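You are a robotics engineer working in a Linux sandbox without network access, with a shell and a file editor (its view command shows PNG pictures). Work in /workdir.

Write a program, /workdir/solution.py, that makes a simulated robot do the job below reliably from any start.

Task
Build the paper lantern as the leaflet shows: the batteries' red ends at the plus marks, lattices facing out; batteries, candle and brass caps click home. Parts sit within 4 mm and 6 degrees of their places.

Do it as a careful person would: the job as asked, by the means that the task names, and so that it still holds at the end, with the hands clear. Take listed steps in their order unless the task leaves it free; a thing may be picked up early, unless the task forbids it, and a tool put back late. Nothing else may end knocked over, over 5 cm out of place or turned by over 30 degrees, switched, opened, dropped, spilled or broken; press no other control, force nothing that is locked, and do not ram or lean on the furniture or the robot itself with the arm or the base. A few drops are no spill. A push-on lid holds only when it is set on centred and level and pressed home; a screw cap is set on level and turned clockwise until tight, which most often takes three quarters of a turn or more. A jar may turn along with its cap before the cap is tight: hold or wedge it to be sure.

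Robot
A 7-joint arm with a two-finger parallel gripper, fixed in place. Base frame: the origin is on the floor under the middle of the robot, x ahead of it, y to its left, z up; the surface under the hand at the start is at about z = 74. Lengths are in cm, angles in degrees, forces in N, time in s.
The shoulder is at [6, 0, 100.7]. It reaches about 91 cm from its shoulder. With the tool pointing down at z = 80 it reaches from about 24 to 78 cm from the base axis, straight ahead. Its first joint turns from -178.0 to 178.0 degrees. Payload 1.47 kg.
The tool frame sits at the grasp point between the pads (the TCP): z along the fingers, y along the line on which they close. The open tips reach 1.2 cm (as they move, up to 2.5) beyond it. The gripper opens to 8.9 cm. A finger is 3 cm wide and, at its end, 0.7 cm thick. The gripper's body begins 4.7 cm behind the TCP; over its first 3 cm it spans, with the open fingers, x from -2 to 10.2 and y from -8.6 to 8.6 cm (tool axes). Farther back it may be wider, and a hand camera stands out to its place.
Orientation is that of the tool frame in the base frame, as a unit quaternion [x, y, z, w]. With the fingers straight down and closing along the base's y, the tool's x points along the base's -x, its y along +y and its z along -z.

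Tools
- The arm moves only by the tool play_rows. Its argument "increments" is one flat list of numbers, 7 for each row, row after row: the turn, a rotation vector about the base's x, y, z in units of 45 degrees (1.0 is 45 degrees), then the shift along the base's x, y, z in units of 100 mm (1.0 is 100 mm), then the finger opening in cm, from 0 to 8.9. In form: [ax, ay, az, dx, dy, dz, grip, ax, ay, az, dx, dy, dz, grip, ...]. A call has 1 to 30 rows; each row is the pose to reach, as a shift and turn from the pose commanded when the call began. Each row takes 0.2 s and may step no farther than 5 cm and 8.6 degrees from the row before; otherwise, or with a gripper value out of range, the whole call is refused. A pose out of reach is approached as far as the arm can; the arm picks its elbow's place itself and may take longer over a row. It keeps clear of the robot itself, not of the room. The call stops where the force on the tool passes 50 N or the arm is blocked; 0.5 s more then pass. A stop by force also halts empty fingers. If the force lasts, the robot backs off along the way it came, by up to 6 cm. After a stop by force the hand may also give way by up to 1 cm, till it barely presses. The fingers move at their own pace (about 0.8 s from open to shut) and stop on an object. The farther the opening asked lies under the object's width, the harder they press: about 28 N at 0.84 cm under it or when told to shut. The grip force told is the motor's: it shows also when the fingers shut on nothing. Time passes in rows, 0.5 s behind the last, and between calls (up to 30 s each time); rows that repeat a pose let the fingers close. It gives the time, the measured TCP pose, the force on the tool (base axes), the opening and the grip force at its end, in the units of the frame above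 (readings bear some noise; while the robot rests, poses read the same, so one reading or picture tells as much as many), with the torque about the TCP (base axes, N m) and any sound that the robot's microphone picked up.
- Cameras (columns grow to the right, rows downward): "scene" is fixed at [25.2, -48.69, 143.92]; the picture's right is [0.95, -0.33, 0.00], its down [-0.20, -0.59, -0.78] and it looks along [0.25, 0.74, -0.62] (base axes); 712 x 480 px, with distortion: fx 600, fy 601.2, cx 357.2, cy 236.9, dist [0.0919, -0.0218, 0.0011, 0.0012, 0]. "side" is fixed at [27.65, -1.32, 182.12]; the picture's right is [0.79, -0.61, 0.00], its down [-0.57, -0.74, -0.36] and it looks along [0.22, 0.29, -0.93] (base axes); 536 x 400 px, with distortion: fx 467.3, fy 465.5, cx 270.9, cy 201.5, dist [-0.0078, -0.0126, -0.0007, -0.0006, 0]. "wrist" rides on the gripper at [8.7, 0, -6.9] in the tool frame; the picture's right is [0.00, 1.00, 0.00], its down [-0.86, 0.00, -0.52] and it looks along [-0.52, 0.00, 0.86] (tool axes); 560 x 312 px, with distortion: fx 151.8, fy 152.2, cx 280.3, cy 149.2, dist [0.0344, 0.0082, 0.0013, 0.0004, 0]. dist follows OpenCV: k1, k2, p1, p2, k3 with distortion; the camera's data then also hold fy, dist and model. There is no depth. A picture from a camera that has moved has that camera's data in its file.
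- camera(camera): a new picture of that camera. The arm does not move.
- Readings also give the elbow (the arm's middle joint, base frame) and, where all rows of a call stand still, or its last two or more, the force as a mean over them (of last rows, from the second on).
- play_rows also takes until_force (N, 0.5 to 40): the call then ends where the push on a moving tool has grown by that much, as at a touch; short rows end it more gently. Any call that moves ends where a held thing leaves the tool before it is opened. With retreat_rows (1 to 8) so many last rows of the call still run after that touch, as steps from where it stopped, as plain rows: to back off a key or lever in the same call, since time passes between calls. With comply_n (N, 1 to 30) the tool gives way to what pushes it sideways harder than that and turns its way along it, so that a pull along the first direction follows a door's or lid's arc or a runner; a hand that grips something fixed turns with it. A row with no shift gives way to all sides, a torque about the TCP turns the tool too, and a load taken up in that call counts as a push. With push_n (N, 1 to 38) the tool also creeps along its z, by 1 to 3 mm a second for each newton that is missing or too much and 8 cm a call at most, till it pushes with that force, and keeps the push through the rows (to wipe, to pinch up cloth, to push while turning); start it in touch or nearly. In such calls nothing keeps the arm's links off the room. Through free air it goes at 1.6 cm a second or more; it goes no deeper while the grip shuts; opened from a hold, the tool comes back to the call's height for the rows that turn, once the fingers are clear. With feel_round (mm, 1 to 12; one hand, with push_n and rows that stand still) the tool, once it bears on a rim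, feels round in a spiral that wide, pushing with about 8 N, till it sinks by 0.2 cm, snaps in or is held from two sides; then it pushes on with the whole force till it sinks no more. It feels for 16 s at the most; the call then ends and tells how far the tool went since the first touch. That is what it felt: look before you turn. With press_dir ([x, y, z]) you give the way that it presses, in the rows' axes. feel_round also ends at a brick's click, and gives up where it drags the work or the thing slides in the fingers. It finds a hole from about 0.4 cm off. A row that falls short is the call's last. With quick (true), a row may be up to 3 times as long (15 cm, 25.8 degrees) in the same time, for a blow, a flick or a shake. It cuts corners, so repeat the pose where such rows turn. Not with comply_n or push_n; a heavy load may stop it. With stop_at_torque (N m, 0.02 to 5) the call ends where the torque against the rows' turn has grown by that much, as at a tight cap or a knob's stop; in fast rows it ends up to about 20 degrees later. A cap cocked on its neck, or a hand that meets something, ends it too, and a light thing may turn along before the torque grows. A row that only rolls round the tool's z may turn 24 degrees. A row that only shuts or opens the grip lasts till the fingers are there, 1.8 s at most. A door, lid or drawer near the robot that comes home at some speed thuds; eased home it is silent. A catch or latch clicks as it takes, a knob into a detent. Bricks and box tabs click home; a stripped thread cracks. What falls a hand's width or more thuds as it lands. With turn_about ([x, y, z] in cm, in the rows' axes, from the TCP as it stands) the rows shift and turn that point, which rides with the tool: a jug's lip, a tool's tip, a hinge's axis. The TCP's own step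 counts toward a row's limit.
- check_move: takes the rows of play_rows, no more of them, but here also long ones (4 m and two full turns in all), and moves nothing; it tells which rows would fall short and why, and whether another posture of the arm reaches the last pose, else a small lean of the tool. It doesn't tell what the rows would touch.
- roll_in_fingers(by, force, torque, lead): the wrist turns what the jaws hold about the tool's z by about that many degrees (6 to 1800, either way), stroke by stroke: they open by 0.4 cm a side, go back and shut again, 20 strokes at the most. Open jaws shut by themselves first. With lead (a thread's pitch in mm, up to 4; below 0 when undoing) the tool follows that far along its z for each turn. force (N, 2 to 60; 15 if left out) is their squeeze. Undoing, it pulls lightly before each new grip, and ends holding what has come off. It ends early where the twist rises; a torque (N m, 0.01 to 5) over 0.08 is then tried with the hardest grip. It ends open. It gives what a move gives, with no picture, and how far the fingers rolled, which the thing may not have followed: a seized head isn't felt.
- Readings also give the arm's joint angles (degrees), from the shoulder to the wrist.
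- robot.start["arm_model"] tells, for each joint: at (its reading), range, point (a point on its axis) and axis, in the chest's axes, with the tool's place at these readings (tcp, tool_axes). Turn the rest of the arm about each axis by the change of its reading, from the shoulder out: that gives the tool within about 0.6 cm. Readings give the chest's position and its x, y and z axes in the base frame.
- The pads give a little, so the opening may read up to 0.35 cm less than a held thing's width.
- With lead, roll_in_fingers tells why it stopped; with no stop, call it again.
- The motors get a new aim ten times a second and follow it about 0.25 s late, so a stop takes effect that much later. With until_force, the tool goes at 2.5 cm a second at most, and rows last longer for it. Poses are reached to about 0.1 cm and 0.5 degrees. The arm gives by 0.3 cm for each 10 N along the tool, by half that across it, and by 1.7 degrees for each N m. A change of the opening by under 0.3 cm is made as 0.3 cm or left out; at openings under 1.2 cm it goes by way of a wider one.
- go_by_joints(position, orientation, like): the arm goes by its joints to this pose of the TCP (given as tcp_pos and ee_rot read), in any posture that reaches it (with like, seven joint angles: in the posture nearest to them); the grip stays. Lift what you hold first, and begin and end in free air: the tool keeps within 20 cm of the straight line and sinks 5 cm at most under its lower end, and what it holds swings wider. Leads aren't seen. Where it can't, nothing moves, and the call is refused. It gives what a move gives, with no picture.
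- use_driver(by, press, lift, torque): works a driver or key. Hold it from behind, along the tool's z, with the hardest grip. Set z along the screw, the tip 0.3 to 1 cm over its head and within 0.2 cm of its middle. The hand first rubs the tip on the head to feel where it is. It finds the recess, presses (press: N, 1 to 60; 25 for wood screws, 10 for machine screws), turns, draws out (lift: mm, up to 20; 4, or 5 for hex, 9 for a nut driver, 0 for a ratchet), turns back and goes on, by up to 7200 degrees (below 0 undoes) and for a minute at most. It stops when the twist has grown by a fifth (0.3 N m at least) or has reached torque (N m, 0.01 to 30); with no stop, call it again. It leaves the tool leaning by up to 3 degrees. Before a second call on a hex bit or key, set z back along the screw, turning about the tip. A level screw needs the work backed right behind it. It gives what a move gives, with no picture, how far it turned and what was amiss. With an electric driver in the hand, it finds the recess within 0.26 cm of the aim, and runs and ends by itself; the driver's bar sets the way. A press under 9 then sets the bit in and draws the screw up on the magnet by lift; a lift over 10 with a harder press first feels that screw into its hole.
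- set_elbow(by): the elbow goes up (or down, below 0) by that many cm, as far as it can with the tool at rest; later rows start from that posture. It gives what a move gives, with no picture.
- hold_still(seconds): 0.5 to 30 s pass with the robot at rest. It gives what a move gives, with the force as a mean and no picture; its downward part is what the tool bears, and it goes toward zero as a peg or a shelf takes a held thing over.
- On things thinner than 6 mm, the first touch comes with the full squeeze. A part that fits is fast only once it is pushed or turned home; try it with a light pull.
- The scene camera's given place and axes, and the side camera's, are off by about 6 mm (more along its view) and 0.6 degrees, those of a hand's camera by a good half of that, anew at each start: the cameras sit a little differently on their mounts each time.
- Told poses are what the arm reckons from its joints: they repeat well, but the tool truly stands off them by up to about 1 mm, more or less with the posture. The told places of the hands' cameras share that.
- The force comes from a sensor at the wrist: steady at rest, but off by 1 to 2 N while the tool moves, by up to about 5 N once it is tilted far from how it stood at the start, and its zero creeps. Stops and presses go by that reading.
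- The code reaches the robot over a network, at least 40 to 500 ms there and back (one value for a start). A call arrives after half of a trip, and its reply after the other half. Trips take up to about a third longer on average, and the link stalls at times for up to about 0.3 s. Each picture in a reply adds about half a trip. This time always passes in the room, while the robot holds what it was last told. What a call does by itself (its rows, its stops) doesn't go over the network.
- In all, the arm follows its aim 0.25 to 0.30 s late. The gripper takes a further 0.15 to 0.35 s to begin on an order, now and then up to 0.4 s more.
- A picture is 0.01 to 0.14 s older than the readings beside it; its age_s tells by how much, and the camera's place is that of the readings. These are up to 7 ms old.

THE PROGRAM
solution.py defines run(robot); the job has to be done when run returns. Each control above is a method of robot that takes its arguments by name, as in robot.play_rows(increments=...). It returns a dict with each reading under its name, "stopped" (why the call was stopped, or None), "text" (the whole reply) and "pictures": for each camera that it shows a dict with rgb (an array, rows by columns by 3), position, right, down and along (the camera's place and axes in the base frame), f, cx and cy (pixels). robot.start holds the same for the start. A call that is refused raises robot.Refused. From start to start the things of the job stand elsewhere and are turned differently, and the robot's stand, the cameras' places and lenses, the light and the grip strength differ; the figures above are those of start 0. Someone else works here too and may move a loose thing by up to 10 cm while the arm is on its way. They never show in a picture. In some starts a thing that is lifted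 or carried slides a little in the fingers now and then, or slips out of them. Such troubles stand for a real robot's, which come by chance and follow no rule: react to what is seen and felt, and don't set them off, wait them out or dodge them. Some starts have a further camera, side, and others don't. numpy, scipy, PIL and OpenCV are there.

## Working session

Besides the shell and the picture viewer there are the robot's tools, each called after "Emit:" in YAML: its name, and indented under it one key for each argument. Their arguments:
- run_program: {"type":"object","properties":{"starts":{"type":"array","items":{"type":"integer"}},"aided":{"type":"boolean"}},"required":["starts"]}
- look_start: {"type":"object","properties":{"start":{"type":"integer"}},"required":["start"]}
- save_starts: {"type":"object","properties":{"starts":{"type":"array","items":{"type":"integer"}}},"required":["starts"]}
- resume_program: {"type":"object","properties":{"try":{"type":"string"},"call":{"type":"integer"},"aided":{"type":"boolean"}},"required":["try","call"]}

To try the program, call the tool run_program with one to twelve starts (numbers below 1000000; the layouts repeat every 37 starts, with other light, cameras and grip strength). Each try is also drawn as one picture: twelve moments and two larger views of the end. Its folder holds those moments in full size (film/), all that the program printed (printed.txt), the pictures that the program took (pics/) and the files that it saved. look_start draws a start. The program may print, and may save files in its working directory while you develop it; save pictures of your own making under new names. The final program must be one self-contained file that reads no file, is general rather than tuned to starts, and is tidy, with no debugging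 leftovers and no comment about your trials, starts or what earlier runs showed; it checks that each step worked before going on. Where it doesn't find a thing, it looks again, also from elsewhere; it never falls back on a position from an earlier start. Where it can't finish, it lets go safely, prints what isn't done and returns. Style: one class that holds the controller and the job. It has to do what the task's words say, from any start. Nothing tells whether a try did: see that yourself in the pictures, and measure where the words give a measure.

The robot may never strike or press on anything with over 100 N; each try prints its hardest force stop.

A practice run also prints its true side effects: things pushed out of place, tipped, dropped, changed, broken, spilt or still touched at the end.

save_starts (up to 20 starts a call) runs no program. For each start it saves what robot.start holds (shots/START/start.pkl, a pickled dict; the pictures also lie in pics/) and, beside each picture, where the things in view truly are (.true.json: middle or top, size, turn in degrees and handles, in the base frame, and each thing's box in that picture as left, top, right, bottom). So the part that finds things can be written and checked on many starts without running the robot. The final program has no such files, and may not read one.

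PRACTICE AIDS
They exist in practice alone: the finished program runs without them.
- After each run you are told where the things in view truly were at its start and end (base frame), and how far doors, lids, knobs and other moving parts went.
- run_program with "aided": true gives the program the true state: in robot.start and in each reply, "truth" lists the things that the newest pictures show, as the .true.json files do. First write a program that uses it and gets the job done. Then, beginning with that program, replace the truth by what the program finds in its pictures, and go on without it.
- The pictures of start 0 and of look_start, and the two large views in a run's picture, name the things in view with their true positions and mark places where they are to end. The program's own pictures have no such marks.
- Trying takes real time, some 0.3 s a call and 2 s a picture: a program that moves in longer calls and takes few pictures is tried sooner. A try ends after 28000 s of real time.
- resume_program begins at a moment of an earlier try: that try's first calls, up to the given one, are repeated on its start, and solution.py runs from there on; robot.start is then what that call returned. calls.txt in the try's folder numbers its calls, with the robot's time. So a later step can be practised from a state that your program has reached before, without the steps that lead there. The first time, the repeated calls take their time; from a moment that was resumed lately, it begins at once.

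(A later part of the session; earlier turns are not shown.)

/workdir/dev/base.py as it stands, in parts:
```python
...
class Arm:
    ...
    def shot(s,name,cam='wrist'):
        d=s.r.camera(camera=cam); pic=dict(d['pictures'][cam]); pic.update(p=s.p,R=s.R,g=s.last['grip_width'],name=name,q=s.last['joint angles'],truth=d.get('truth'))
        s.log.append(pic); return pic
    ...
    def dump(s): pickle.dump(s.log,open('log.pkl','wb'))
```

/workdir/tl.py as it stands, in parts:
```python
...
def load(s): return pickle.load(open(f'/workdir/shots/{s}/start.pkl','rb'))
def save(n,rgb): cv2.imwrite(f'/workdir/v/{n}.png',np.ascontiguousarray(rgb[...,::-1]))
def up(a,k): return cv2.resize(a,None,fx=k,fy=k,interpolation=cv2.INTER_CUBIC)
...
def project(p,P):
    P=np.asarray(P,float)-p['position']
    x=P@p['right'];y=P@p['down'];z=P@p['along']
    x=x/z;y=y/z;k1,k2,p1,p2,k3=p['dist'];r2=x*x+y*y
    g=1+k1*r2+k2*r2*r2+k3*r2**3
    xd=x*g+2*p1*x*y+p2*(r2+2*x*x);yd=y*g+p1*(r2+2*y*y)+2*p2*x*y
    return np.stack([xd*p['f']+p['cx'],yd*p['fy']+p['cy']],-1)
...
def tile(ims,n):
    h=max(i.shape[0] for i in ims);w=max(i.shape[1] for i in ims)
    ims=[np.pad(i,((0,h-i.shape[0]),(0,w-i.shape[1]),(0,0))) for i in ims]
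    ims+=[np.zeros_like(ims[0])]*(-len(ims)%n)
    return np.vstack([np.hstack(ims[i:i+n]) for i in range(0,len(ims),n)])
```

View /workdir/v/a.png

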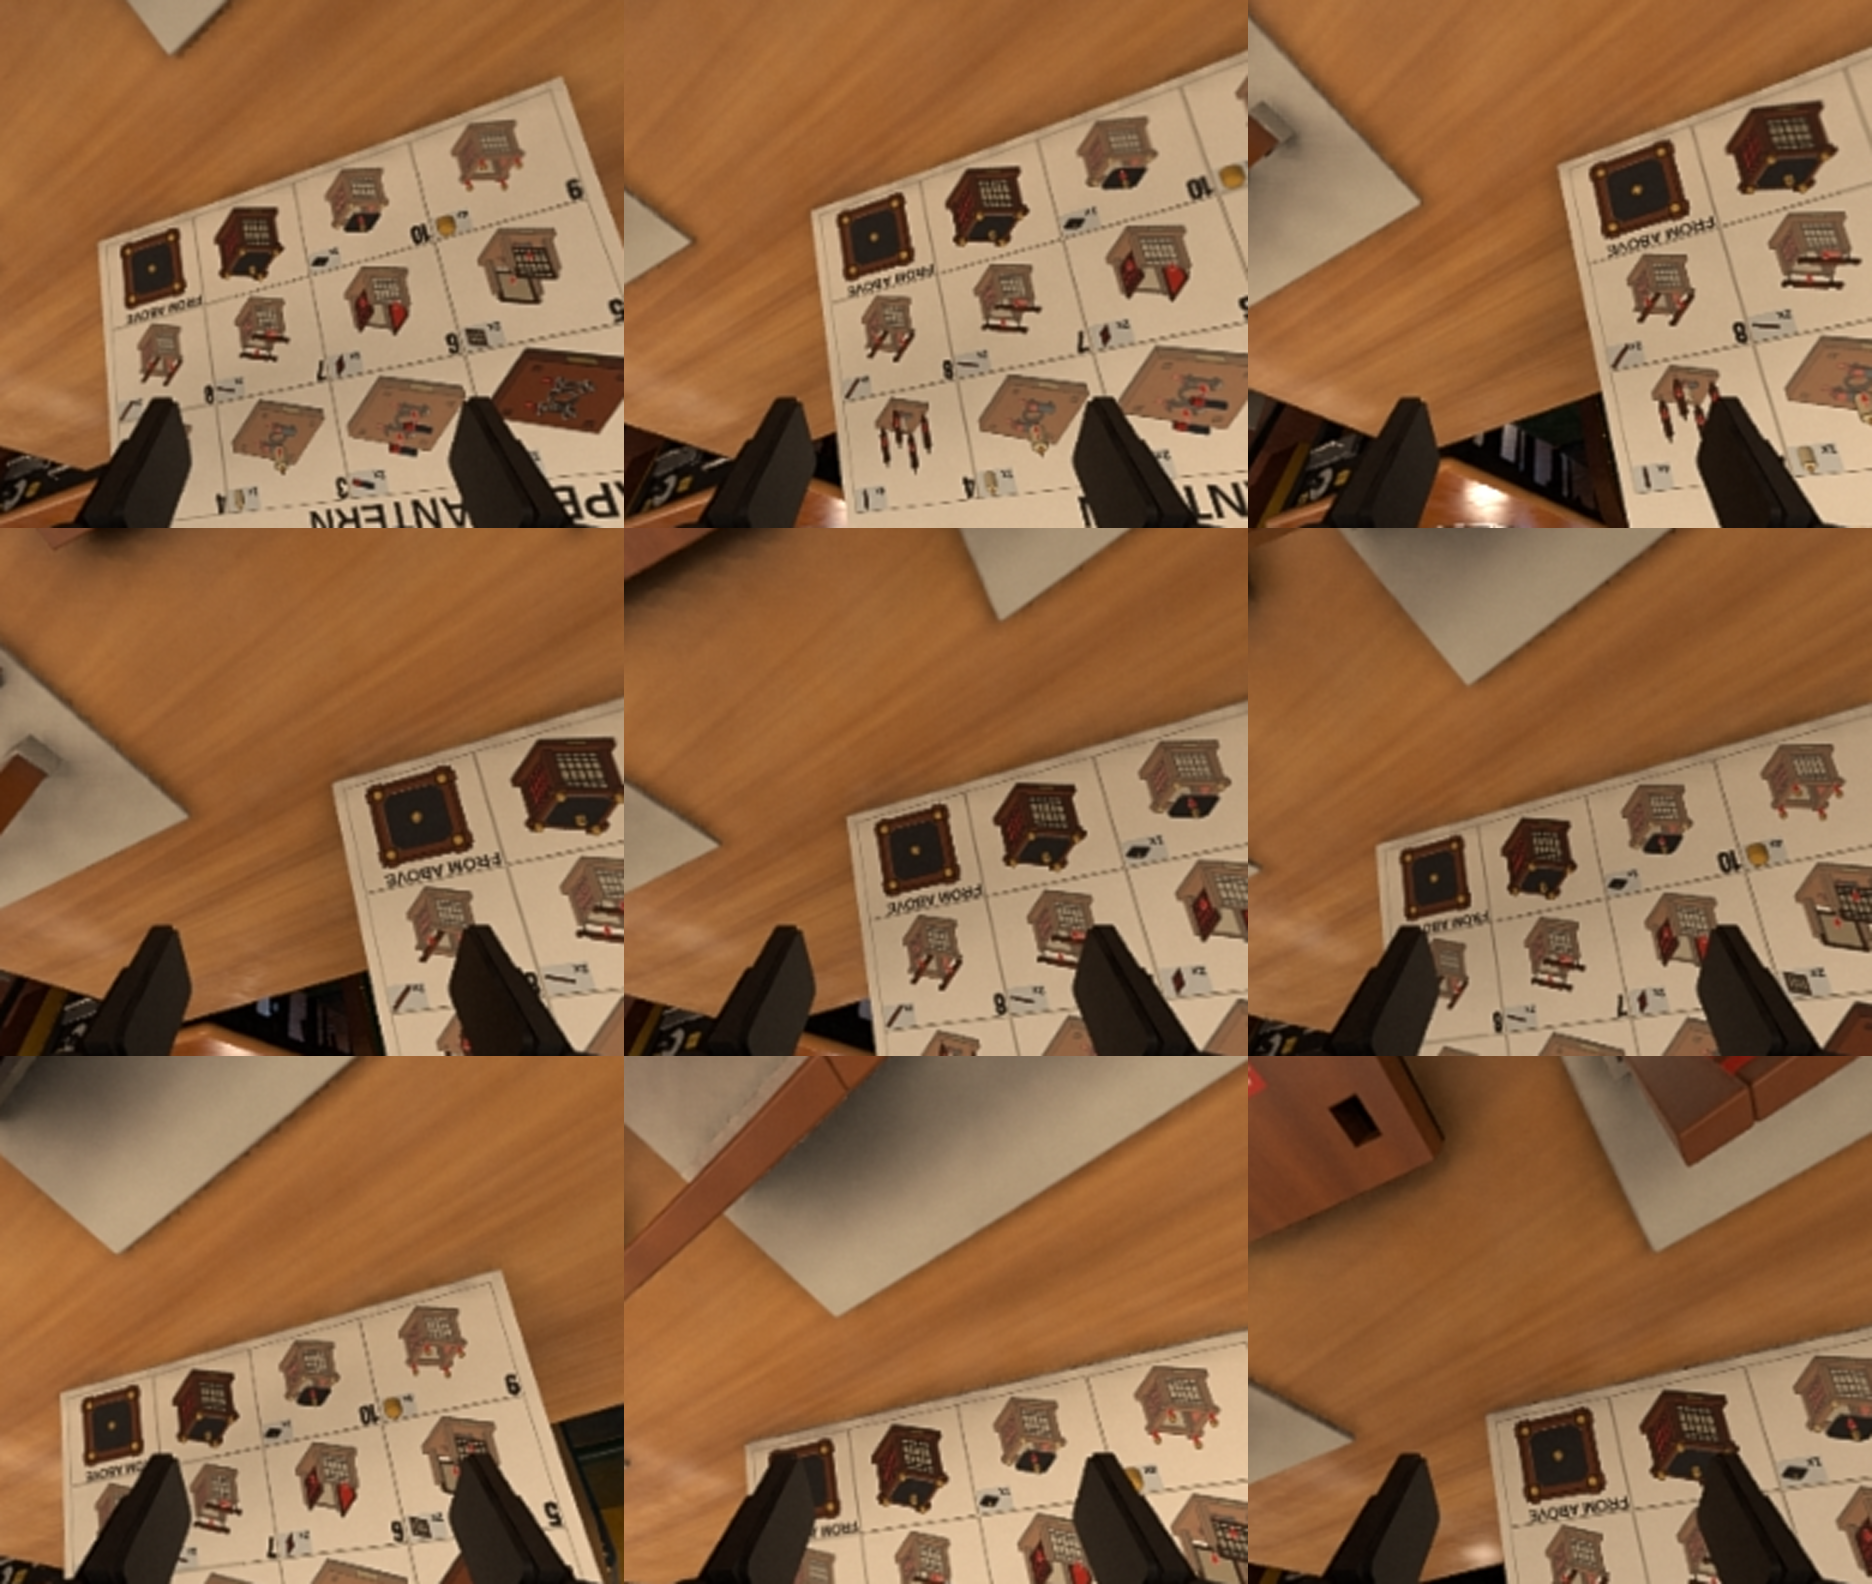

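View /workdir/v/b.png

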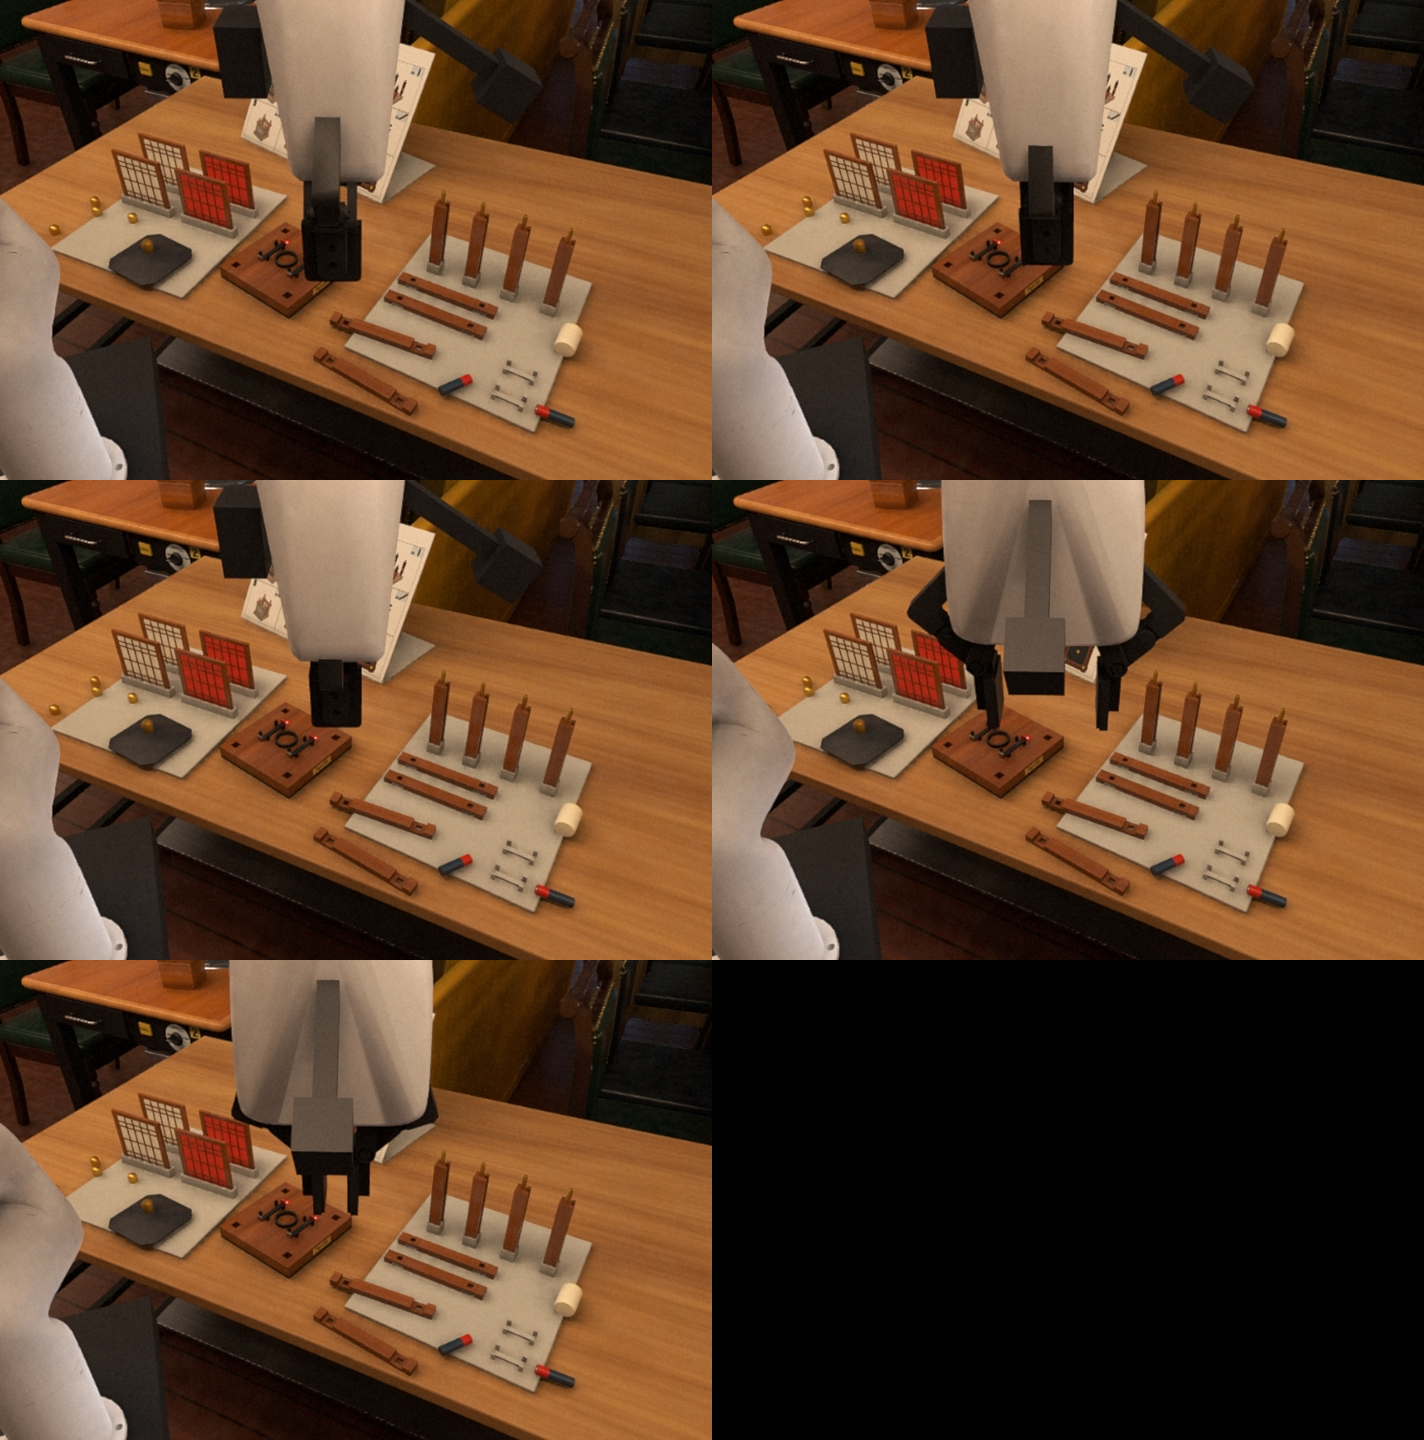

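```bash
cd /workdir; cat > dev/leaf.py <<'E'
import sys; sys.path.insert(0,'/workdir')
from tl import *
im=load(6)['pictures']['scene']['rgb']
src=np.float32([[478,19],[651,153],[533,274],[408,147]]);W,H=1000,720
ref=cv2.warpPerspective(im,cv2.getPerspectiveTransform(src,np.float32([[0,0],[W,0],[W,H],[0,H]])),(W,H),flags=cv2.INTER_CUBIC)
S=cv2.SIFT_create()
def feats(a): return S.detectAndCompute(cv2.cvtColor(a,cv2.COLOR_RGB2GRAY),None)
rs=cv2.resize(ref,None,fx=.5,fy=.5,interpolation=cv2.INTER_AREA);k0,d0=feats(rs)
out=[]
for s in range(37):
    a=up(load(s)['pictures']['scene']['rgb'],2);best=None
    for sx,sy in ((1,1),(1.6,1),(1,1.6)):
        b=cv2.resize(a,None,fx=sx,fy=sy);k,d=feats(b)
        m=[x for x,y in cv2.BFMatcher().knnMatch(d0,d,k=2) if x.distance<.8*y.distance]
        if len(m)<8: continue
        Hm,inl=cv2.findHomography(np.float32([k[x.trainIdx].pt for x in m])/np.float32([sx,sy]),np.float32([k0[x.queryIdx].pt for x in m]),cv2.RANSAC,3)
        if Hm is not None and (best is None or inl.sum()>best[0]): best=(inl.sum(),Hm)
    if best and best[0]>12:
        o=cv2.warpPerspective(a,best[1],(500,360));c=o[130:250].copy();c=np.hstack([c[:,:380],o[250:360+10,250:375] if 0 else np.pad(o[250:360,255:375],((0,10),(0,0),(0,0)))]);cv2.putText(c,str(s),(2,115),0,.6,(0,0,255),2);out.append(c)
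    else: print('miss',s)
save('a',tile(out,3))
E
python3 dev/leaf.py
python3 -c "
from tl import *
L=pickle.load(open('runs/005_start0/log.pkl','rb'))
def plane(p,o,e1,e2,r1,r2,k):
    u,v=np.meshgrid(np.arange(r1[0],r1[1],1/k),np.arange(r2[0],r2[1],1/k))
    m=project(p,o+u[...,None]*e1+v[...,None]*e2).astype(np.float32)
    im=cv2.remap(p['rgb'],m[...,0],m[...,1],cv2.INTER_CUBIC);im=(255*(im/255)**.6).astype(np.uint8)
    for x in range(r1[0],r1[1]):
        for y in range(r2[0],r2[1]): cv2.circle(im,(int((x-r1[0])*k),int((y-r2[0])*k)),2 if x%5==0 and y%5==0 else 1,(0,255,255) if x and y else (255,0,255),-1)
    return im
ims=[plane(L[i],L[i]['p'],L[i]['R'][:,1],L[i]['R'][:,2],(-10,10),(-13,4),28) for i in (19,20,21,22,23)]+[plane(L[17],L[17]['p'],L[17]['R'][:,0],L[17]['R'][:,2],(-7,13),(-13,4),28)]
save('b',tile(ims,3))
"
```

```text
(no output)
```

View /workdir/v/a.png

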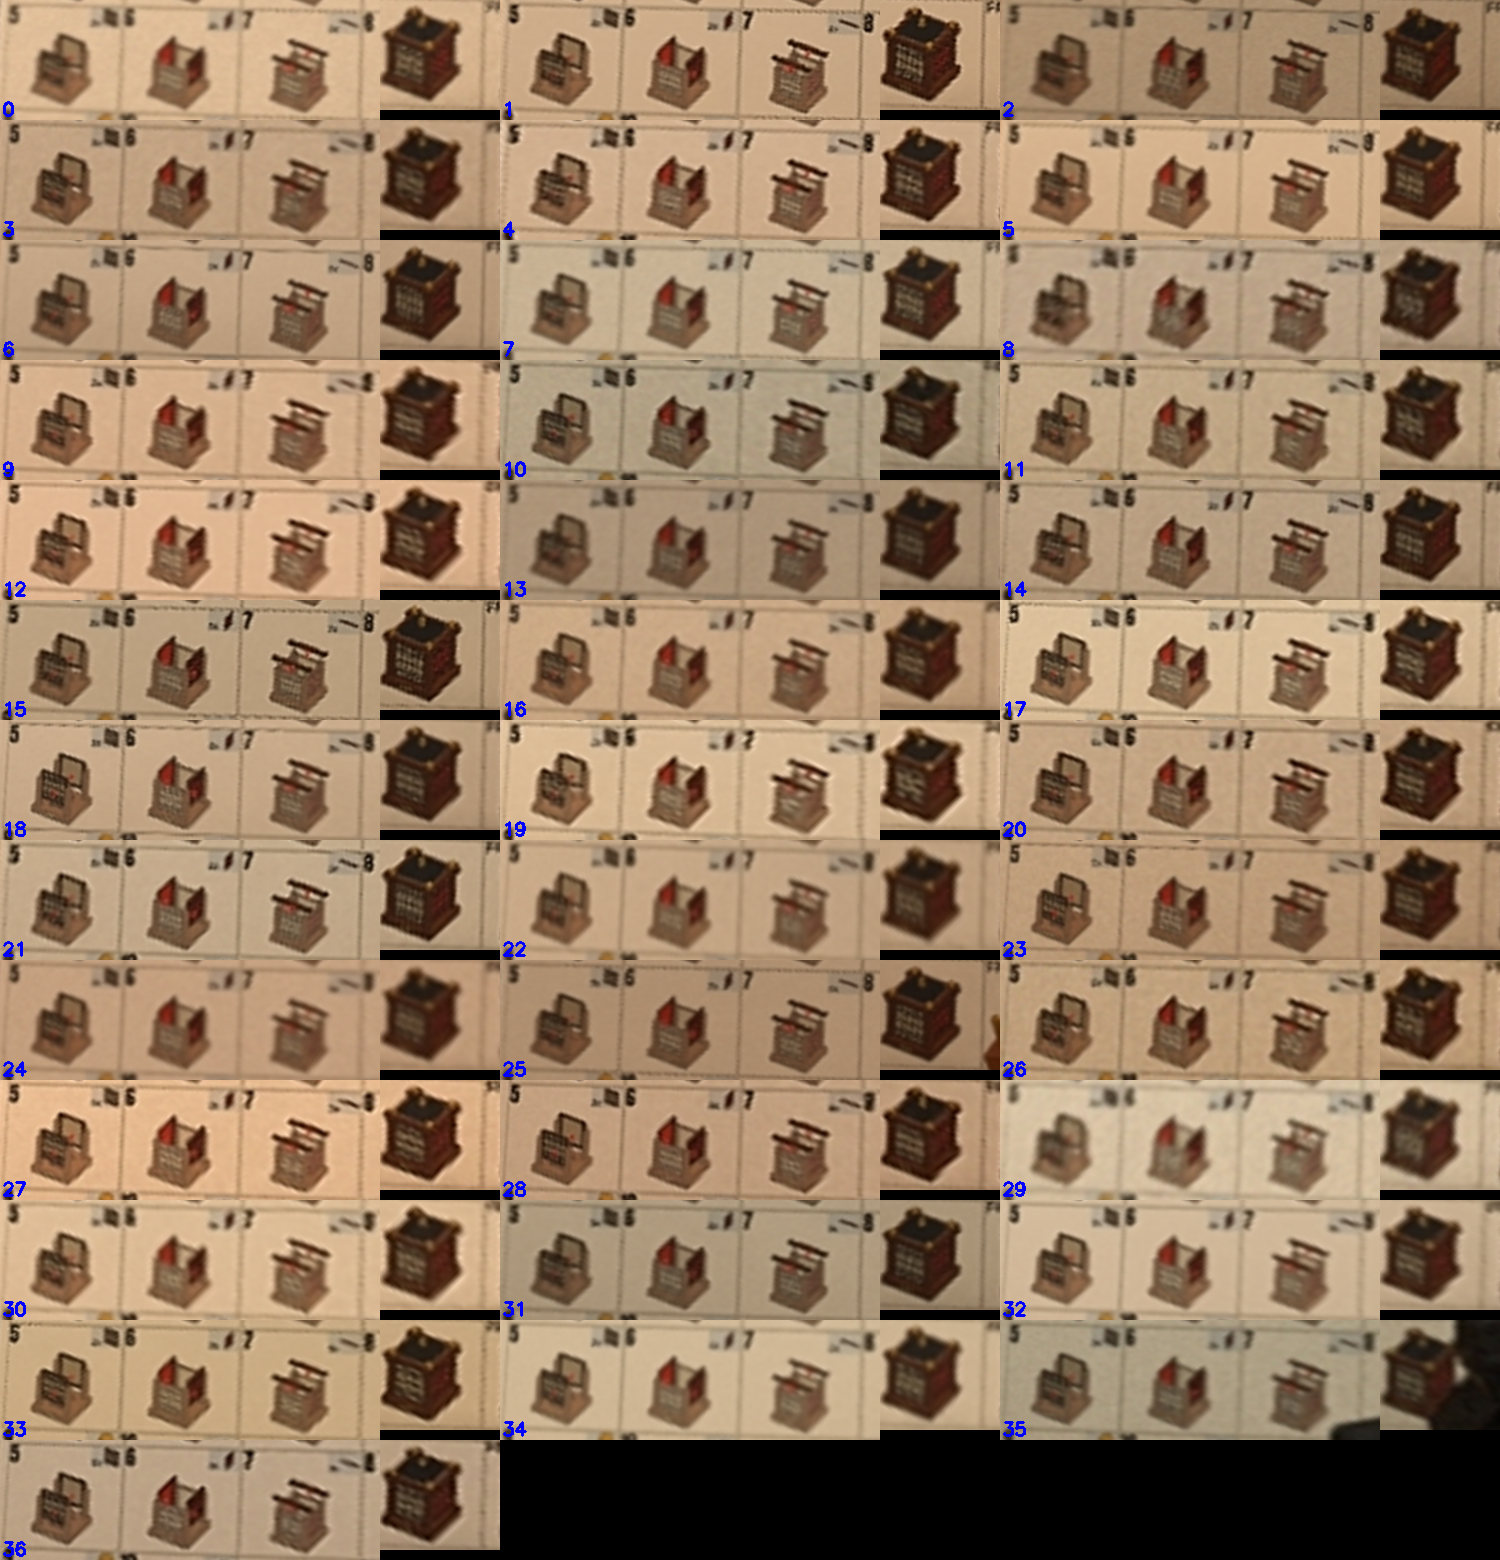

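View /workdir/v/b.png

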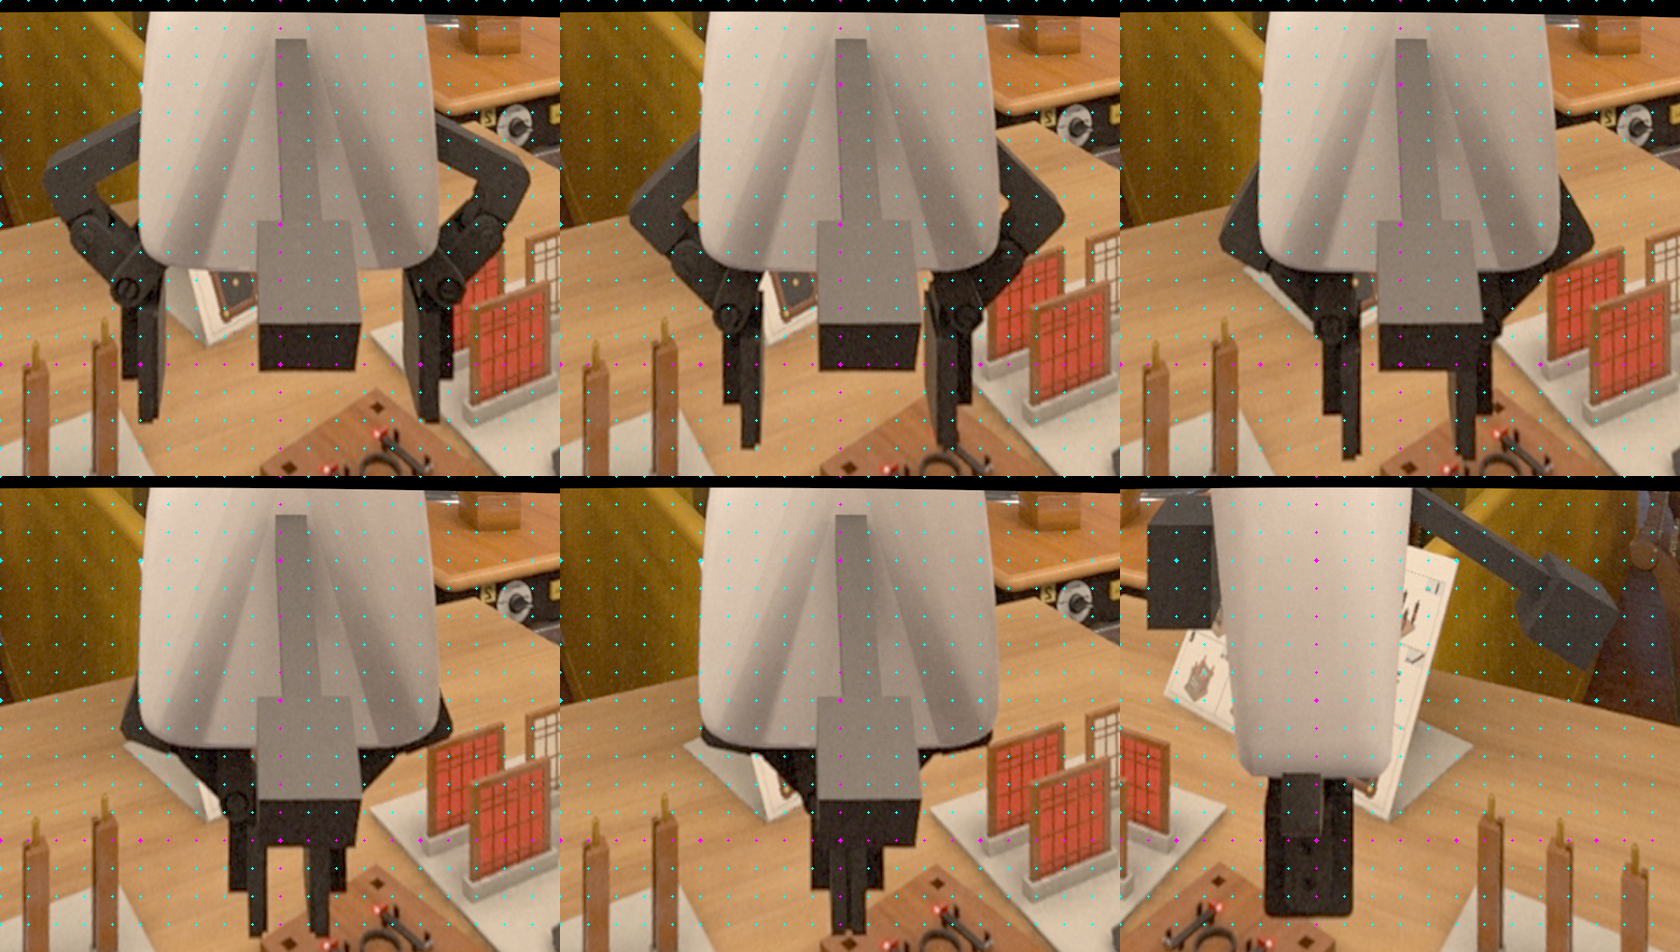

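```bash
cd /workdir; mkdir -p src
cat > src/a_geom.py <<'E'
"""Builds the paper lantern.

Lengths are in cm, angles in degrees and forces in N. A pose is a 4 x 4 matrix.
Every part has a model made of convex solids. The models are fitted to the edges
in the pictures, and they keep the hand clear of everything that has been seen.
"""
import itertools
from types import SimpleNamespace

import cv2
import numpy as np
from scipy.spatial import ConvexHull
from scipy.spatial.transform import Rotation

X, Y, Z = np.eye(3)


# ---------------------------------------------------------------- poses

def unit(v):
    v = np.asarray(v, float)
    return v / np.maximum(np.linalg.norm(v, axis=-1, keepdims=True), 1e-12)


def pose(rotation=None, place=(0, 0, 0)):
    T = np.eye(4)
    if rotation is not None:
        T[:3, :3] = rotation
    T[:3, 3] = place
    return T


def shift(x=0.0, y=0.0, z=0.0):
    return pose(None, (x, y, z))


def turn(axis, angle):
    return pose(Rotation.from_rotvec(unit(axis) * np.radians(angle)).as_matrix())


def moved(T, by):
    return shift(*by) @ T


def nudge(v):
    """The pose given by a shift and a rotation vector in degrees."""
    return pose(Rotation.from_rotvec(np.radians(v[3:])).as_matrix(), v[:3])


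def inverse(T):
    return pose(T[:3, :3].T, -T[:3, :3].T @ T[:3, 3])


def apply(T, points):
    return np.asarray(points, float) @ T[:3, :3].T + T[:3, 3]


def rotation_between(A, B):
    """The rotation vector, in degrees and base axes, that leads from A to B."""
    return np.degrees(Rotation.from_matrix(B[:3, :3] @ A[:3, :3].T).as_rotvec())


def apart(A, B):
    """The distance and the angle between two poses."""
    return np.linalg.norm(A[:3, 3] - B[:3, 3]), np.linalg.norm(rotation_between(A, B))


def blend(A, B, share):
    T = nudge(np.r_[0, 0, 0, share * rotation_between(A, B)]) @ A
    T[:3, 3] = A[:3, 3] + share * (B[:3, 3] - A[:3, 3])
    return T


def bearing(v):
    return np.degrees(np.arctan2(v[1], v[0]))


def angle_between(a, b):
    return np.degrees(np.arccos(np.clip(unit(a) @ unit(b), -1, 1)))


def wrap(angle):
    return (angle + 180) % 360 - 180


def flat(x, y, z, yaw):
    return shift(x, y, z) @ turn(Z, yaw)


def hand_pose(place, heading, pitch=0.0):
    """Fingers down with the camera towards the heading; pitch swings the fingers that way."""
    return flat(*place, heading) @ turn(X, 180) @ turn(Y, pitch)


# ---------------------------------------------------------------- shapes

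def solid(corners):
    """A convex solid: its planes, and its edges with the normals on either side."""
    corners = np.unique(np.round(np.asarray(corners, float), 6), axis=0)
    hull = ConvexHull(corners)
    edges = []
    for face, others in enumerate(hull.neighbors):
        for k, other in enumerate(others):
            n1, n2 = hull.equations[face, :3], hull.equations[other, :3]
            if other > face and n1 @ n2 < 0.99999:
                edges.append((*corners[np.delete(hull.simplices[face], k)], n1, n2))
    _, distinct = np.unique(np.round(hull.equations, 3) + 0.0, axis=0, return_index=True)
    middle = (corners.min(0) + corners.max(0)) / 2
    return SimpleNamespace(corners=corners[hull.vertices], planes=hull.equations[distinct], edges=edges,
                           middle=middle, radius=np.linalg.norm(corners - middle, axis=1).max())


def block(xs, ys, zs):
    """A box; a single number stands for that much to either side."""
    spans = [(-s, s) if np.isscalar(s) else s for s in (xs, ys, zs)]
    return solid(list(itertools.product(*spans)))


def ring(radius, z, count=24):
    a = np.arange(count) * 2 * np.pi / count
    return np.c_[radius * np.cos(a), radius * np.sin(a), np.full(count, z)]


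def lathe(profile, count=24):
    """A round solid about z, from pairs of radius and height."""
    return solid(np.vstack([ring(r, z, count) for r, z in profile]))


def placed(T, body):
    return solid(apply(T, body.corners))


def loop(points, normal):
    """A closed line drawn on a face."""
    points = np.asarray(points, float)
    return [(a, b, normal, normal) for a, b in zip(points, np.roll(points, -1, 0))]


def square(x, y, z, half):
    return [(x - half, y - half, z), (x + half, y - half, z), (x + half, y + half, z), (x - half, y + half, z)]


def depth_in(body, points):
    """How far points lie inside a solid; below zero outside."""
    return -(points @ body.planes[:, :3].T + body.planes[:, 3]).max(-1)


def shape(solids, marks=(), spacing=0.3):
    """A model, with points spread along the edges that its solids leave in the open."""
    rows = []
    for owner, edges in [(body, body.edges) for body in solids] + [(None, marks)]:
        for a, b, n1, n2 in edges:
            count = max(1, round(np.linalg.norm(b - a) / spacing))
            points = a + (np.arange(count)[:, None] + 0.5) / count * (b - a)
            free = np.ones(count, bool)
            for body in solids:
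                if owner is not None and body is not owner:
                    for n, m in ((n1, n2), (n2, n1)):
                        free &= depth_in(body, points + 0.01 * (n - unit(m - (m @ n) * n))) < 0
            sharp = owner is None or n1 @ n2 < 0.7
            rows += [np.r_[p, (b - a) / count, n1, n2, sharp] for p in points[free]]
    rows = np.array(rows)
    corners = np.vstack([body.corners for body in solids])
    middle = (corners.min(0) + corners.max(0)) / 2
    return SimpleNamespace(solids=solids, corners=corners, middle=middle,
                           radius=np.linalg.norm(corners - middle, axis=1).max(),
                           points=rows[:, :3], steps=rows[:, 3:6], n1=rows[:, 6:9], n2=rows[:, 9:12],
                           sharp=rows[:, 12] > 0)


def blocked(solids, eye, points, grow=0.0):
    """Which points the solids hide from the eye; all in the solids' frame."""
    rays = points - eye
    lengths = np.linalg.norm(rays, axis=1)
    rays = rays / lengths[:, None]
    hidden = np.zeros(len(points), bool)
    for body in solids:
        to = body.middle - eye
        near = np.flatnonzero((to @ to - (rays @ to) ** 2 < (body.radius + 2 * abs(grow)) ** 2) & ~hidden)
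        if len(near):
            rate = rays[near] @ body.planes[:, :3].T
            rate[np.abs(rate) < 1e-9] = 1e-9
            t = (grow - body.planes[:, :3] @ eye - body.planes[:, 3]) / rate
            enter = np.where(rate < 0, t, 0).max(1)
            leave = np.minimum(np.where(rate > 0, t, np.inf).min(1), lengths[near])
            hidden[near] = enter < leave
    return hidden


E
cat > src/c_fit.py <<'E'
# ---------------------------------------------------------------- pictures

def make_view(picture, tool=None, opening=None):
    """A picture with its camera; tool is given where the camera rides on the hand."""
    axes = np.c_[picture["right"], picture["down"], picture["along"]]
    rgb = np.asarray(picture["rgb"])[..., :3].astype(np.float32)
    return SimpleNamespace(
        rgb=rgb, smooth=cv2.GaussianBlur(rgb, (0, 0), 0.5), tool=tool, opening=opening,
        told=pose(Rotation.from_matrix(axes).as_matrix(), picture["position"]), fix=np.eye(4),
        focal=np.array([picture["f"], picture.get("fy", picture["f"])], float),
        centre=np.array([picture["cx"], picture["cy"]], float),
        dist=np.array(picture.get("dist", np.zeros(5)), float), size=np.array(rgb.shape[1::-1]))


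def camera_of(view):
    return view.told @ view.fix


def to_pixels(view, local):
    """Pixels of points given in the camera's frame; points out of sight go far outside."""
    depth = np.maximum(local[..., 2], 1e-3)
    x, y = local[..., 0] / depth, local[..., 1] / depth
    k1, k2, p1, p2, k3 = view.dist
    r2 = x * x + y * y
    limit = 1.5 * ((view.size / 2 / view.focal) ** 2).sum()
    near = np.minimum(r2, limit)
    gain = 1 + near * (k1 + near * (k2 + near * k3))
    inside = r2 < limit
    u = x * gain + inside * (2 * p1 * x * y + p2 * (r2 + 2 * x * x))
    v = y * gain + inside * (p1 * (r2 + 2 * y * y) + 2 * p2 * x * y)
    return np.clip(np.stack([u, v], -1) * view.focal + view.centre, -3000, 3000)


def project(view, points):
    return to_pixels(view, apply(inverse(camera_of(view)), points))


def in_frame(view, pixels, margin=2):
    return ((pixels > margin) & (pixels < view.size - 1 - margin)).all(-1)


def sample(image, pixels):
    grid = np.ascontiguousarray(pixels, np.float32)
    table = grid.reshape(-1, grid.shape[-2], 2)
    values = cv2.remap(image, table, None, cv2.INTER_LINEAR, borderMode=cv2.BORDER_REPLICATE)
    return values.reshape(grid.shape[:-1] + image.shape[2:])


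def hidden_in(view, points, others):
    """Which points lie behind the hand or behind other things, given as (shape, pose)."""
    eye = camera_of(view)[:3, 3]
    screens = [(model.solids, T) for model, T in others]
    if view.opening is not None:
        screens.append((hand_solids(view.opening), view.tool))
    hidden = np.zeros(len(points), bool)
    ends = points + 0.25 * unit(eye - points)
    for solids, T in screens:
        back = inverse(T)
        hidden |= blocked(solids, apply(back, eye), apply(back, ends), 0.06)
    return hidden


def visible_edges(view, model, T, others=()):
    """The numbers of the model's edge points that the view should show, and which are on its outline."""
    eye = apply(inverse(T), camera_of(view)[:3, 3])
    look = unit(eye - model.points)
    f1, f2 = (look * model.n1).sum(1), (look * model.n2).sum(1)
    outline = f1 * f2 < 0
    shown = np.flatnonzero(outline | (model.sharp & (f1 > 0.08) & (f2 > 0.08)))
    shown = shown[in_frame(view, project(view, apply(T, model.points[shown])), 4)]
    shown = shown[~blocked(model.solids, eye, model.points[shown] + 0.05 * look[shown], -0.01)]
    shown = shown[~hidden_in(view, apply(T, model.points[shown]), others)]
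    return shown, outline[shown]


CONTRAST = np.array([[0.3, 0.5, 0.2], [0.9, -0.9, 0], [0.3, 0.4, -0.7]], np.float32).T


def edge_search(view, pixels, along, reach):
    """Offsets across each expected edge to the likeliest real edge, and that edge's strength."""
    across = along[:, ::-1] * (1, -1)
    offsets = np.arange(-np.ceil(reach) - 1, np.ceil(reach) + 1.01, 0.5)
    line = pixels[:, None] + offsets[None, :, None] * across[:, None]
    profile = sum(sample(view.smooth, line + k * along[:, None]) for k in (-1, 0, 1)) / 3
    profile = (12 * np.sqrt(profile + 15)) @ CONTRAST
    slope = np.linalg.norm(profile[:, 2:] - profile[:, :-2], axis=2)
    before, at, after = slope[:, :-2], slope[:, 1:-1], slope[:, 2:]
    offsets = offsets[2:-2]
    merit = ((at >= before) & (at > after)) * at / (at + 4) * np.exp(-0.5 * (offsets / (0.7 * reach)) ** 2)
    rows, best = np.arange(len(pixels)), merit.argmax(1)
    before, at, after = before[rows, best], at[rows, best], after[rows, best]
    fine = 0.25 * (before - after) / np.minimum(before - 2 * at + after, -1e-6)
    return offsets[best] + np.clip(fine, -0.25, 0.25), np.where(merit[rows, best] > 0, at, 0), across


def edge_terms(view, model, T, shown, reach):
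    """Per edge point: its miss in pixels, its length, its clearness and how part and camera move it."""
    to_camera = inverse(camera_of(view)) @ T
    points = model.points[shown]
    local = apply(to_camera, points)
    pixels = to_pixels(view, local)
    lens = np.stack([(to_pixels(view, local + 0.01 * e) - pixels) / 0.01 for e in (X, Y, Z)], -1)
    step = np.einsum("nij,nj->ni", lens, model.steps[shown] @ to_camera[:3, :3].T)
    miss, strength, across = edge_search(view, pixels, unit(step), reach)
    pull = np.einsum("ni,nij->nj", across, lens)
    own = pull @ to_camera[:3, :3]
    return SimpleNamespace(miss=miss, length=np.minimum(np.linalg.norm(step, axis=1), 5),
                           clear=strength ** 2 / (strength ** 2 + 9), pixels=pixels, across=across,
                           part=np.c_[own, np.radians(np.cross(points, own))],
                           camera=-np.c_[pull, np.radians(np.cross(local, pull))])


def fit(model, T, views, spread, others=(), reaches=(6, 4, 3, 2, 1.5, 1.5), camera_spread=None):
    """Moves a model until its edges lie on those in the views.

    spread says how far the pose may be off along and about the model's own axes.
    With camera_spread, the correction of the views' common camera is found too.
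    """
    free = 6 if camera_spread is None else 12
    prior = np.diag(1 / np.r_[spread, camera_spread if free == 12 else []] ** 2)
    start, total = T, np.zeros(free)
    for reach in reaches:
        terms = []
        for view in views:
            shown, _ = visible_edges(view, model, T, others)
            if len(shown):
                terms.append(edge_terms(view, model, T, shown, reach))
        if not terms:
            return SimpleNamespace(pose=start, score=0.0, seen=0.0, error=np.asarray(spread, float))
        miss, length, clear = (np.concatenate([getattr(t, key) for t in terms]) for key in ("miss", "length", "clear"))
        J = np.vstack([np.c_[t.part, t.camera][:, :free] for t in terms])
        change = np.zeros(free)
        for _ in range(4):
            weight = length * clear / (1 + ((miss - J @ change) / (0.3 * reach)) ** 2) ** 2 / reach ** 2
            normal = J.T @ (weight[:, None] * J) + prior
            change = np.linalg.solve(normal, J.T @ (weight * miss) - prior @ total)
        total += change
        T = T @ nudge(change[:6])
        if free == 12:
            fix = views[0].fix @ nudge(change[6:])
            for view in views:
                view.fix = fix
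    agree = clear * np.exp(-0.5 * ((miss - J @ change) / 0.6) ** 2)
    return SimpleNamespace(pose=T, score=(length * agree).sum() / length.sum(), seen=length.sum(),
                           error=np.sqrt(np.diag(np.linalg.inv(normal)))[:6])


E
cat > src/b_model.py <<'E'
# ---------------------------------------------------------------- the hand

CAMERA_PLACE = np.array([8.7, 0, -6.9])
CAMERA_LOOK = unit([-0.517, 0, 0.856])
HAND_BODY = [
    solid([(sx * x, sy * y, z) for x, y, z in ((2.0, 4.8, -4.6), (2.3, 5.2, -5.5), (3.7, 5.0, -13))
           for sx in (-1, 1) for sy in (-1, 1)]),
    lathe([(5.0, -13), (5.0, -30)], 10),
    block((-5.5, -3), 2.2, (-13, -8.4))]
HAND_CAMERA = [
    solid([(x, y, z) for x, z in ((7.3, -7.6), (10.1, -5.9), (11.6, -8.5), (8.8, -10.2)) for y in (-1.6, 1.6)]),
    solid([(x, y, z) for x, z in ((8, -8.4), (9, -10), (3, -13.8), (3, -12)) for y in (-0.7, 0.7)])]
FINGER_CACHE = {}


def tip_reach(opening):
    """How far the finger tips stand beyond the TCP."""
    return np.sqrt(5.5 ** 2 - ((opening - 1.8) / 2) ** 2) - 3


def hand_solids(opening):
    """Fingers, links and body in the tool frame."""
    opening = round(opening * 20) / 20
    if opening not in FINGER_CACHE:
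        y, z = opening / 2, tip_reach(opening)
        elbow_y, elbow_z = np.interp(opening, (0, 3.2, 6, 8.9), (5.1, 6.6, 7.7, 8.6)), z - 7.5
        outlines = [(1.5, [(y, z), (y + 0.7, z), (y + 0.7, z - 5), (y, z - 5)]),
                    (1.0, [(y + 0.7, z - 1.5), (y + 1.3, z - 1.5), (y + 1.3, z - 5), (y + 0.7, z - 5)]),
                    (1.6, [(y + 0.1, z - 5), (y + 1.6, z - 4.3), (elbow_y, elbow_z + 0.6),
                           (elbow_y, elbow_z - 0.8), (3, -9.5)])]
        FINGER_CACHE[opening] = [solid([(x, side * y, z) for y, z in outline for x in (-half, half)])
                                 for half, outline in outlines for side in (-1, 1)] + HAND_BODY
    return FINGER_CACHE[opening]


E
cat > dev/lib.py <<'E'
import sys,glob,pickle; sys.path.insert(0,'/workdir')
for _f in sorted(glob.glob('/workdir/src/[a-y]_*.py')): exec(compile(open(_f).read(),_f,'exec'))
from tl import save,up,tile,load,truth
np.set_printoptions(precision=2,suppress=True,linewidth=170)
def oldlog(run):
    out=[]
    for p in pickle.load(open(f'/workdir/runs/{run}/log.pkl','rb')):
        w=p['f']<200
        v=make_view(p,pose(p['R'],p['p']),p['g']); v.name=p['name']; v.wrist=w; v.truth=p.get('truth'); out.append(v)
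    return out
def draw(view,items,k=4,others=(),pad=14,box=None,gam=.8):
    pts=[]
    for m,T in items:
        sh,_=visible_edges(view,m,T,others); pts.append(project(view,apply(T,m.points[sh])))
    P=np.vstack(pts)
    if box is None:
        Q=P if len(P) else project(view,apply(items[0][1],items[0][0].corners))
        lo=np.clip(Q.min(0)-pad,0,view.size-20).astype(int);hi=np.clip(Q.max(0)+pad,lo+20,view.size).astype(int)
    else: lo,hi=np.array(box[:2]),np.array(box[2:])
    if k>20: k=k/max(hi-lo)
    im=up((255*(view.rgb[lo[1]:hi[1],lo[0]:hi[0]]/255)**gam).astype(np.uint8),k)
    for u in P: cv2.circle(im,tuple(np.round(((u-lo+.5)*k-.5)*16).astype(int)),13,(0,255,255),-1,cv2.LINE_AA,4)
    return im
def plane(v,T,r1,r2,k,grid=1.):
    "picture of the xy plane of T"
    a,b=np.meshgrid(np.arange(r1[0],r1[1],1/k),np.arange(r2[1],r2[0],-1/k))
    m=project(v,apply(T,np.dstack([a,b,0*a]))).astype(np.float32)
    im=cv2.remap(v.rgb,m,None,cv2.INTER_CUBIC).clip(0,255);im=(255*(im/255)**.7).astype(np.uint8)
    for x in np.arange(np.ceil(r1[0]/grid),r1[1]/grid)*grid:
        for y in np.arange(np.ceil(r2[0]/grid),r2[1]/grid)*grid: cv2.circle(im,(int(round((x-r1[0])*k)),int(round((r2[1]-y)*k))),2 if x%1==0 and y%1==0 else 1,(0,255,255) if x and y else (255,0,255),-1)
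    return im
def vec(T): return np.r_[T[:3,3],np.degrees(Rotation.from_matrix(T[:3,:3]).as_rotvec())]
E
cat > dev/m1.py <<'E'
exec(open('/workdir/dev/lib.py').read())
V=oldlog('004_start0')
best=None
for c,h in ((6,.65),(6,.6),(6,.7),(6.05,.65),(5.95,.65)):
    m=shape([block(8,8,(-2.4,0))],sum([loop(square(x,y,0,h),Z) for x in (-c,c) for y in (-c,c)],[]))
    for v in V: v.fix=np.eye(4)
    vs=[V[i] for i in (0,1,2,3,4,5,7,8,9,12,13)]
    r=fit(m,flat(39.7,28.8,76.8,32),vs,[1,1,1,.3,.3,3],reaches=(8,6,4,3,2,1.5,1.5,1.5),camera_spread=[.4]*3+[.4]*3)
    print(c,h,vec(r.pose),r.score,vec(vs[0].fix))
    if best is None: best=r,vs[0].fix,m
r,fx,m=best
for v in V: v.fix=fx
pickle.dump((r.pose,fx),open('dev/cal0.pkl','wb'))
for v in vs: q=fit(m,r.pose,[v],[1,1,.01,.01,.01,3],reaches=(2,1.5,1.5)); print(vec(inverse(r.pose)@q.pose),round(q.score,2))
save('a',tile([plane(V[i],r.pose,(-9,9),(-9,9),45) for i in (4,0)]+[draw(V[i],[(m,r.pose)],810) for i in (5,12)],2))
E
python3 dev/m1.py
```

```text
6 0.65 [39.74 28.79 76.76 -0.06 -0.01 32.22] 0.7374866542065329 [-0.11  0.03 -0.76 -0.23 -0.31  0.16]
6 0.6 [39.74 28.8  76.77 -0.07  0.01 32.21] 0.7549494203110744 [-0.11  0.02 -0.77 -0.24 -0.32  0.17]
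6 0.7 [39.74 28.79 76.75 -0.05 -0.   32.2 ] 0.6702582992452102 [-0.1   0.03 -0.76 -0.23 -0.32  0.16]
6.05 0.65 [39.74 28.8  76.77 -0.06  0.01 32.21] 0.7215759808572794 [-0.11  0.01 -0.78 -0.26 -0.32  0.17]
5.95 0.65 [39.74 28.8  76.75 -0.06  0.01 32.22] 0.7102310950941351 [-0.11  0.04 -0.75 -0.21 -0.33  0.17]
[-0.01  0.01 -0.    0.    0.    0.03] 0.67
[-0.01 -0.01 -0.    0.   -0.    0.14] 0.69
[ 0.   -0.01  0.    0.    0.   -0.05] 0.71
[ 0.01  0.03  0.   -0.   -0.   -0.02] 0.7
[0.   0.   0.   0.   0.   0.03] 0.73
[-0.   -0.   -0.   -0.    0.   -0.05] 0.81
[ 0.01 -0.01  0.    0.    0.    0.09] 0.82
[-0.04  0.05  0.    0.    0.   -0.02] 0.72
[ 0.06 -0.12  0.    0.   -0.    0.04] 0.83
[-0.    0.   -0.   -0.   -0.    0.03] 0.83
[ 0.    0.02  0.   -0.    0.   -0.02] 0.79
```

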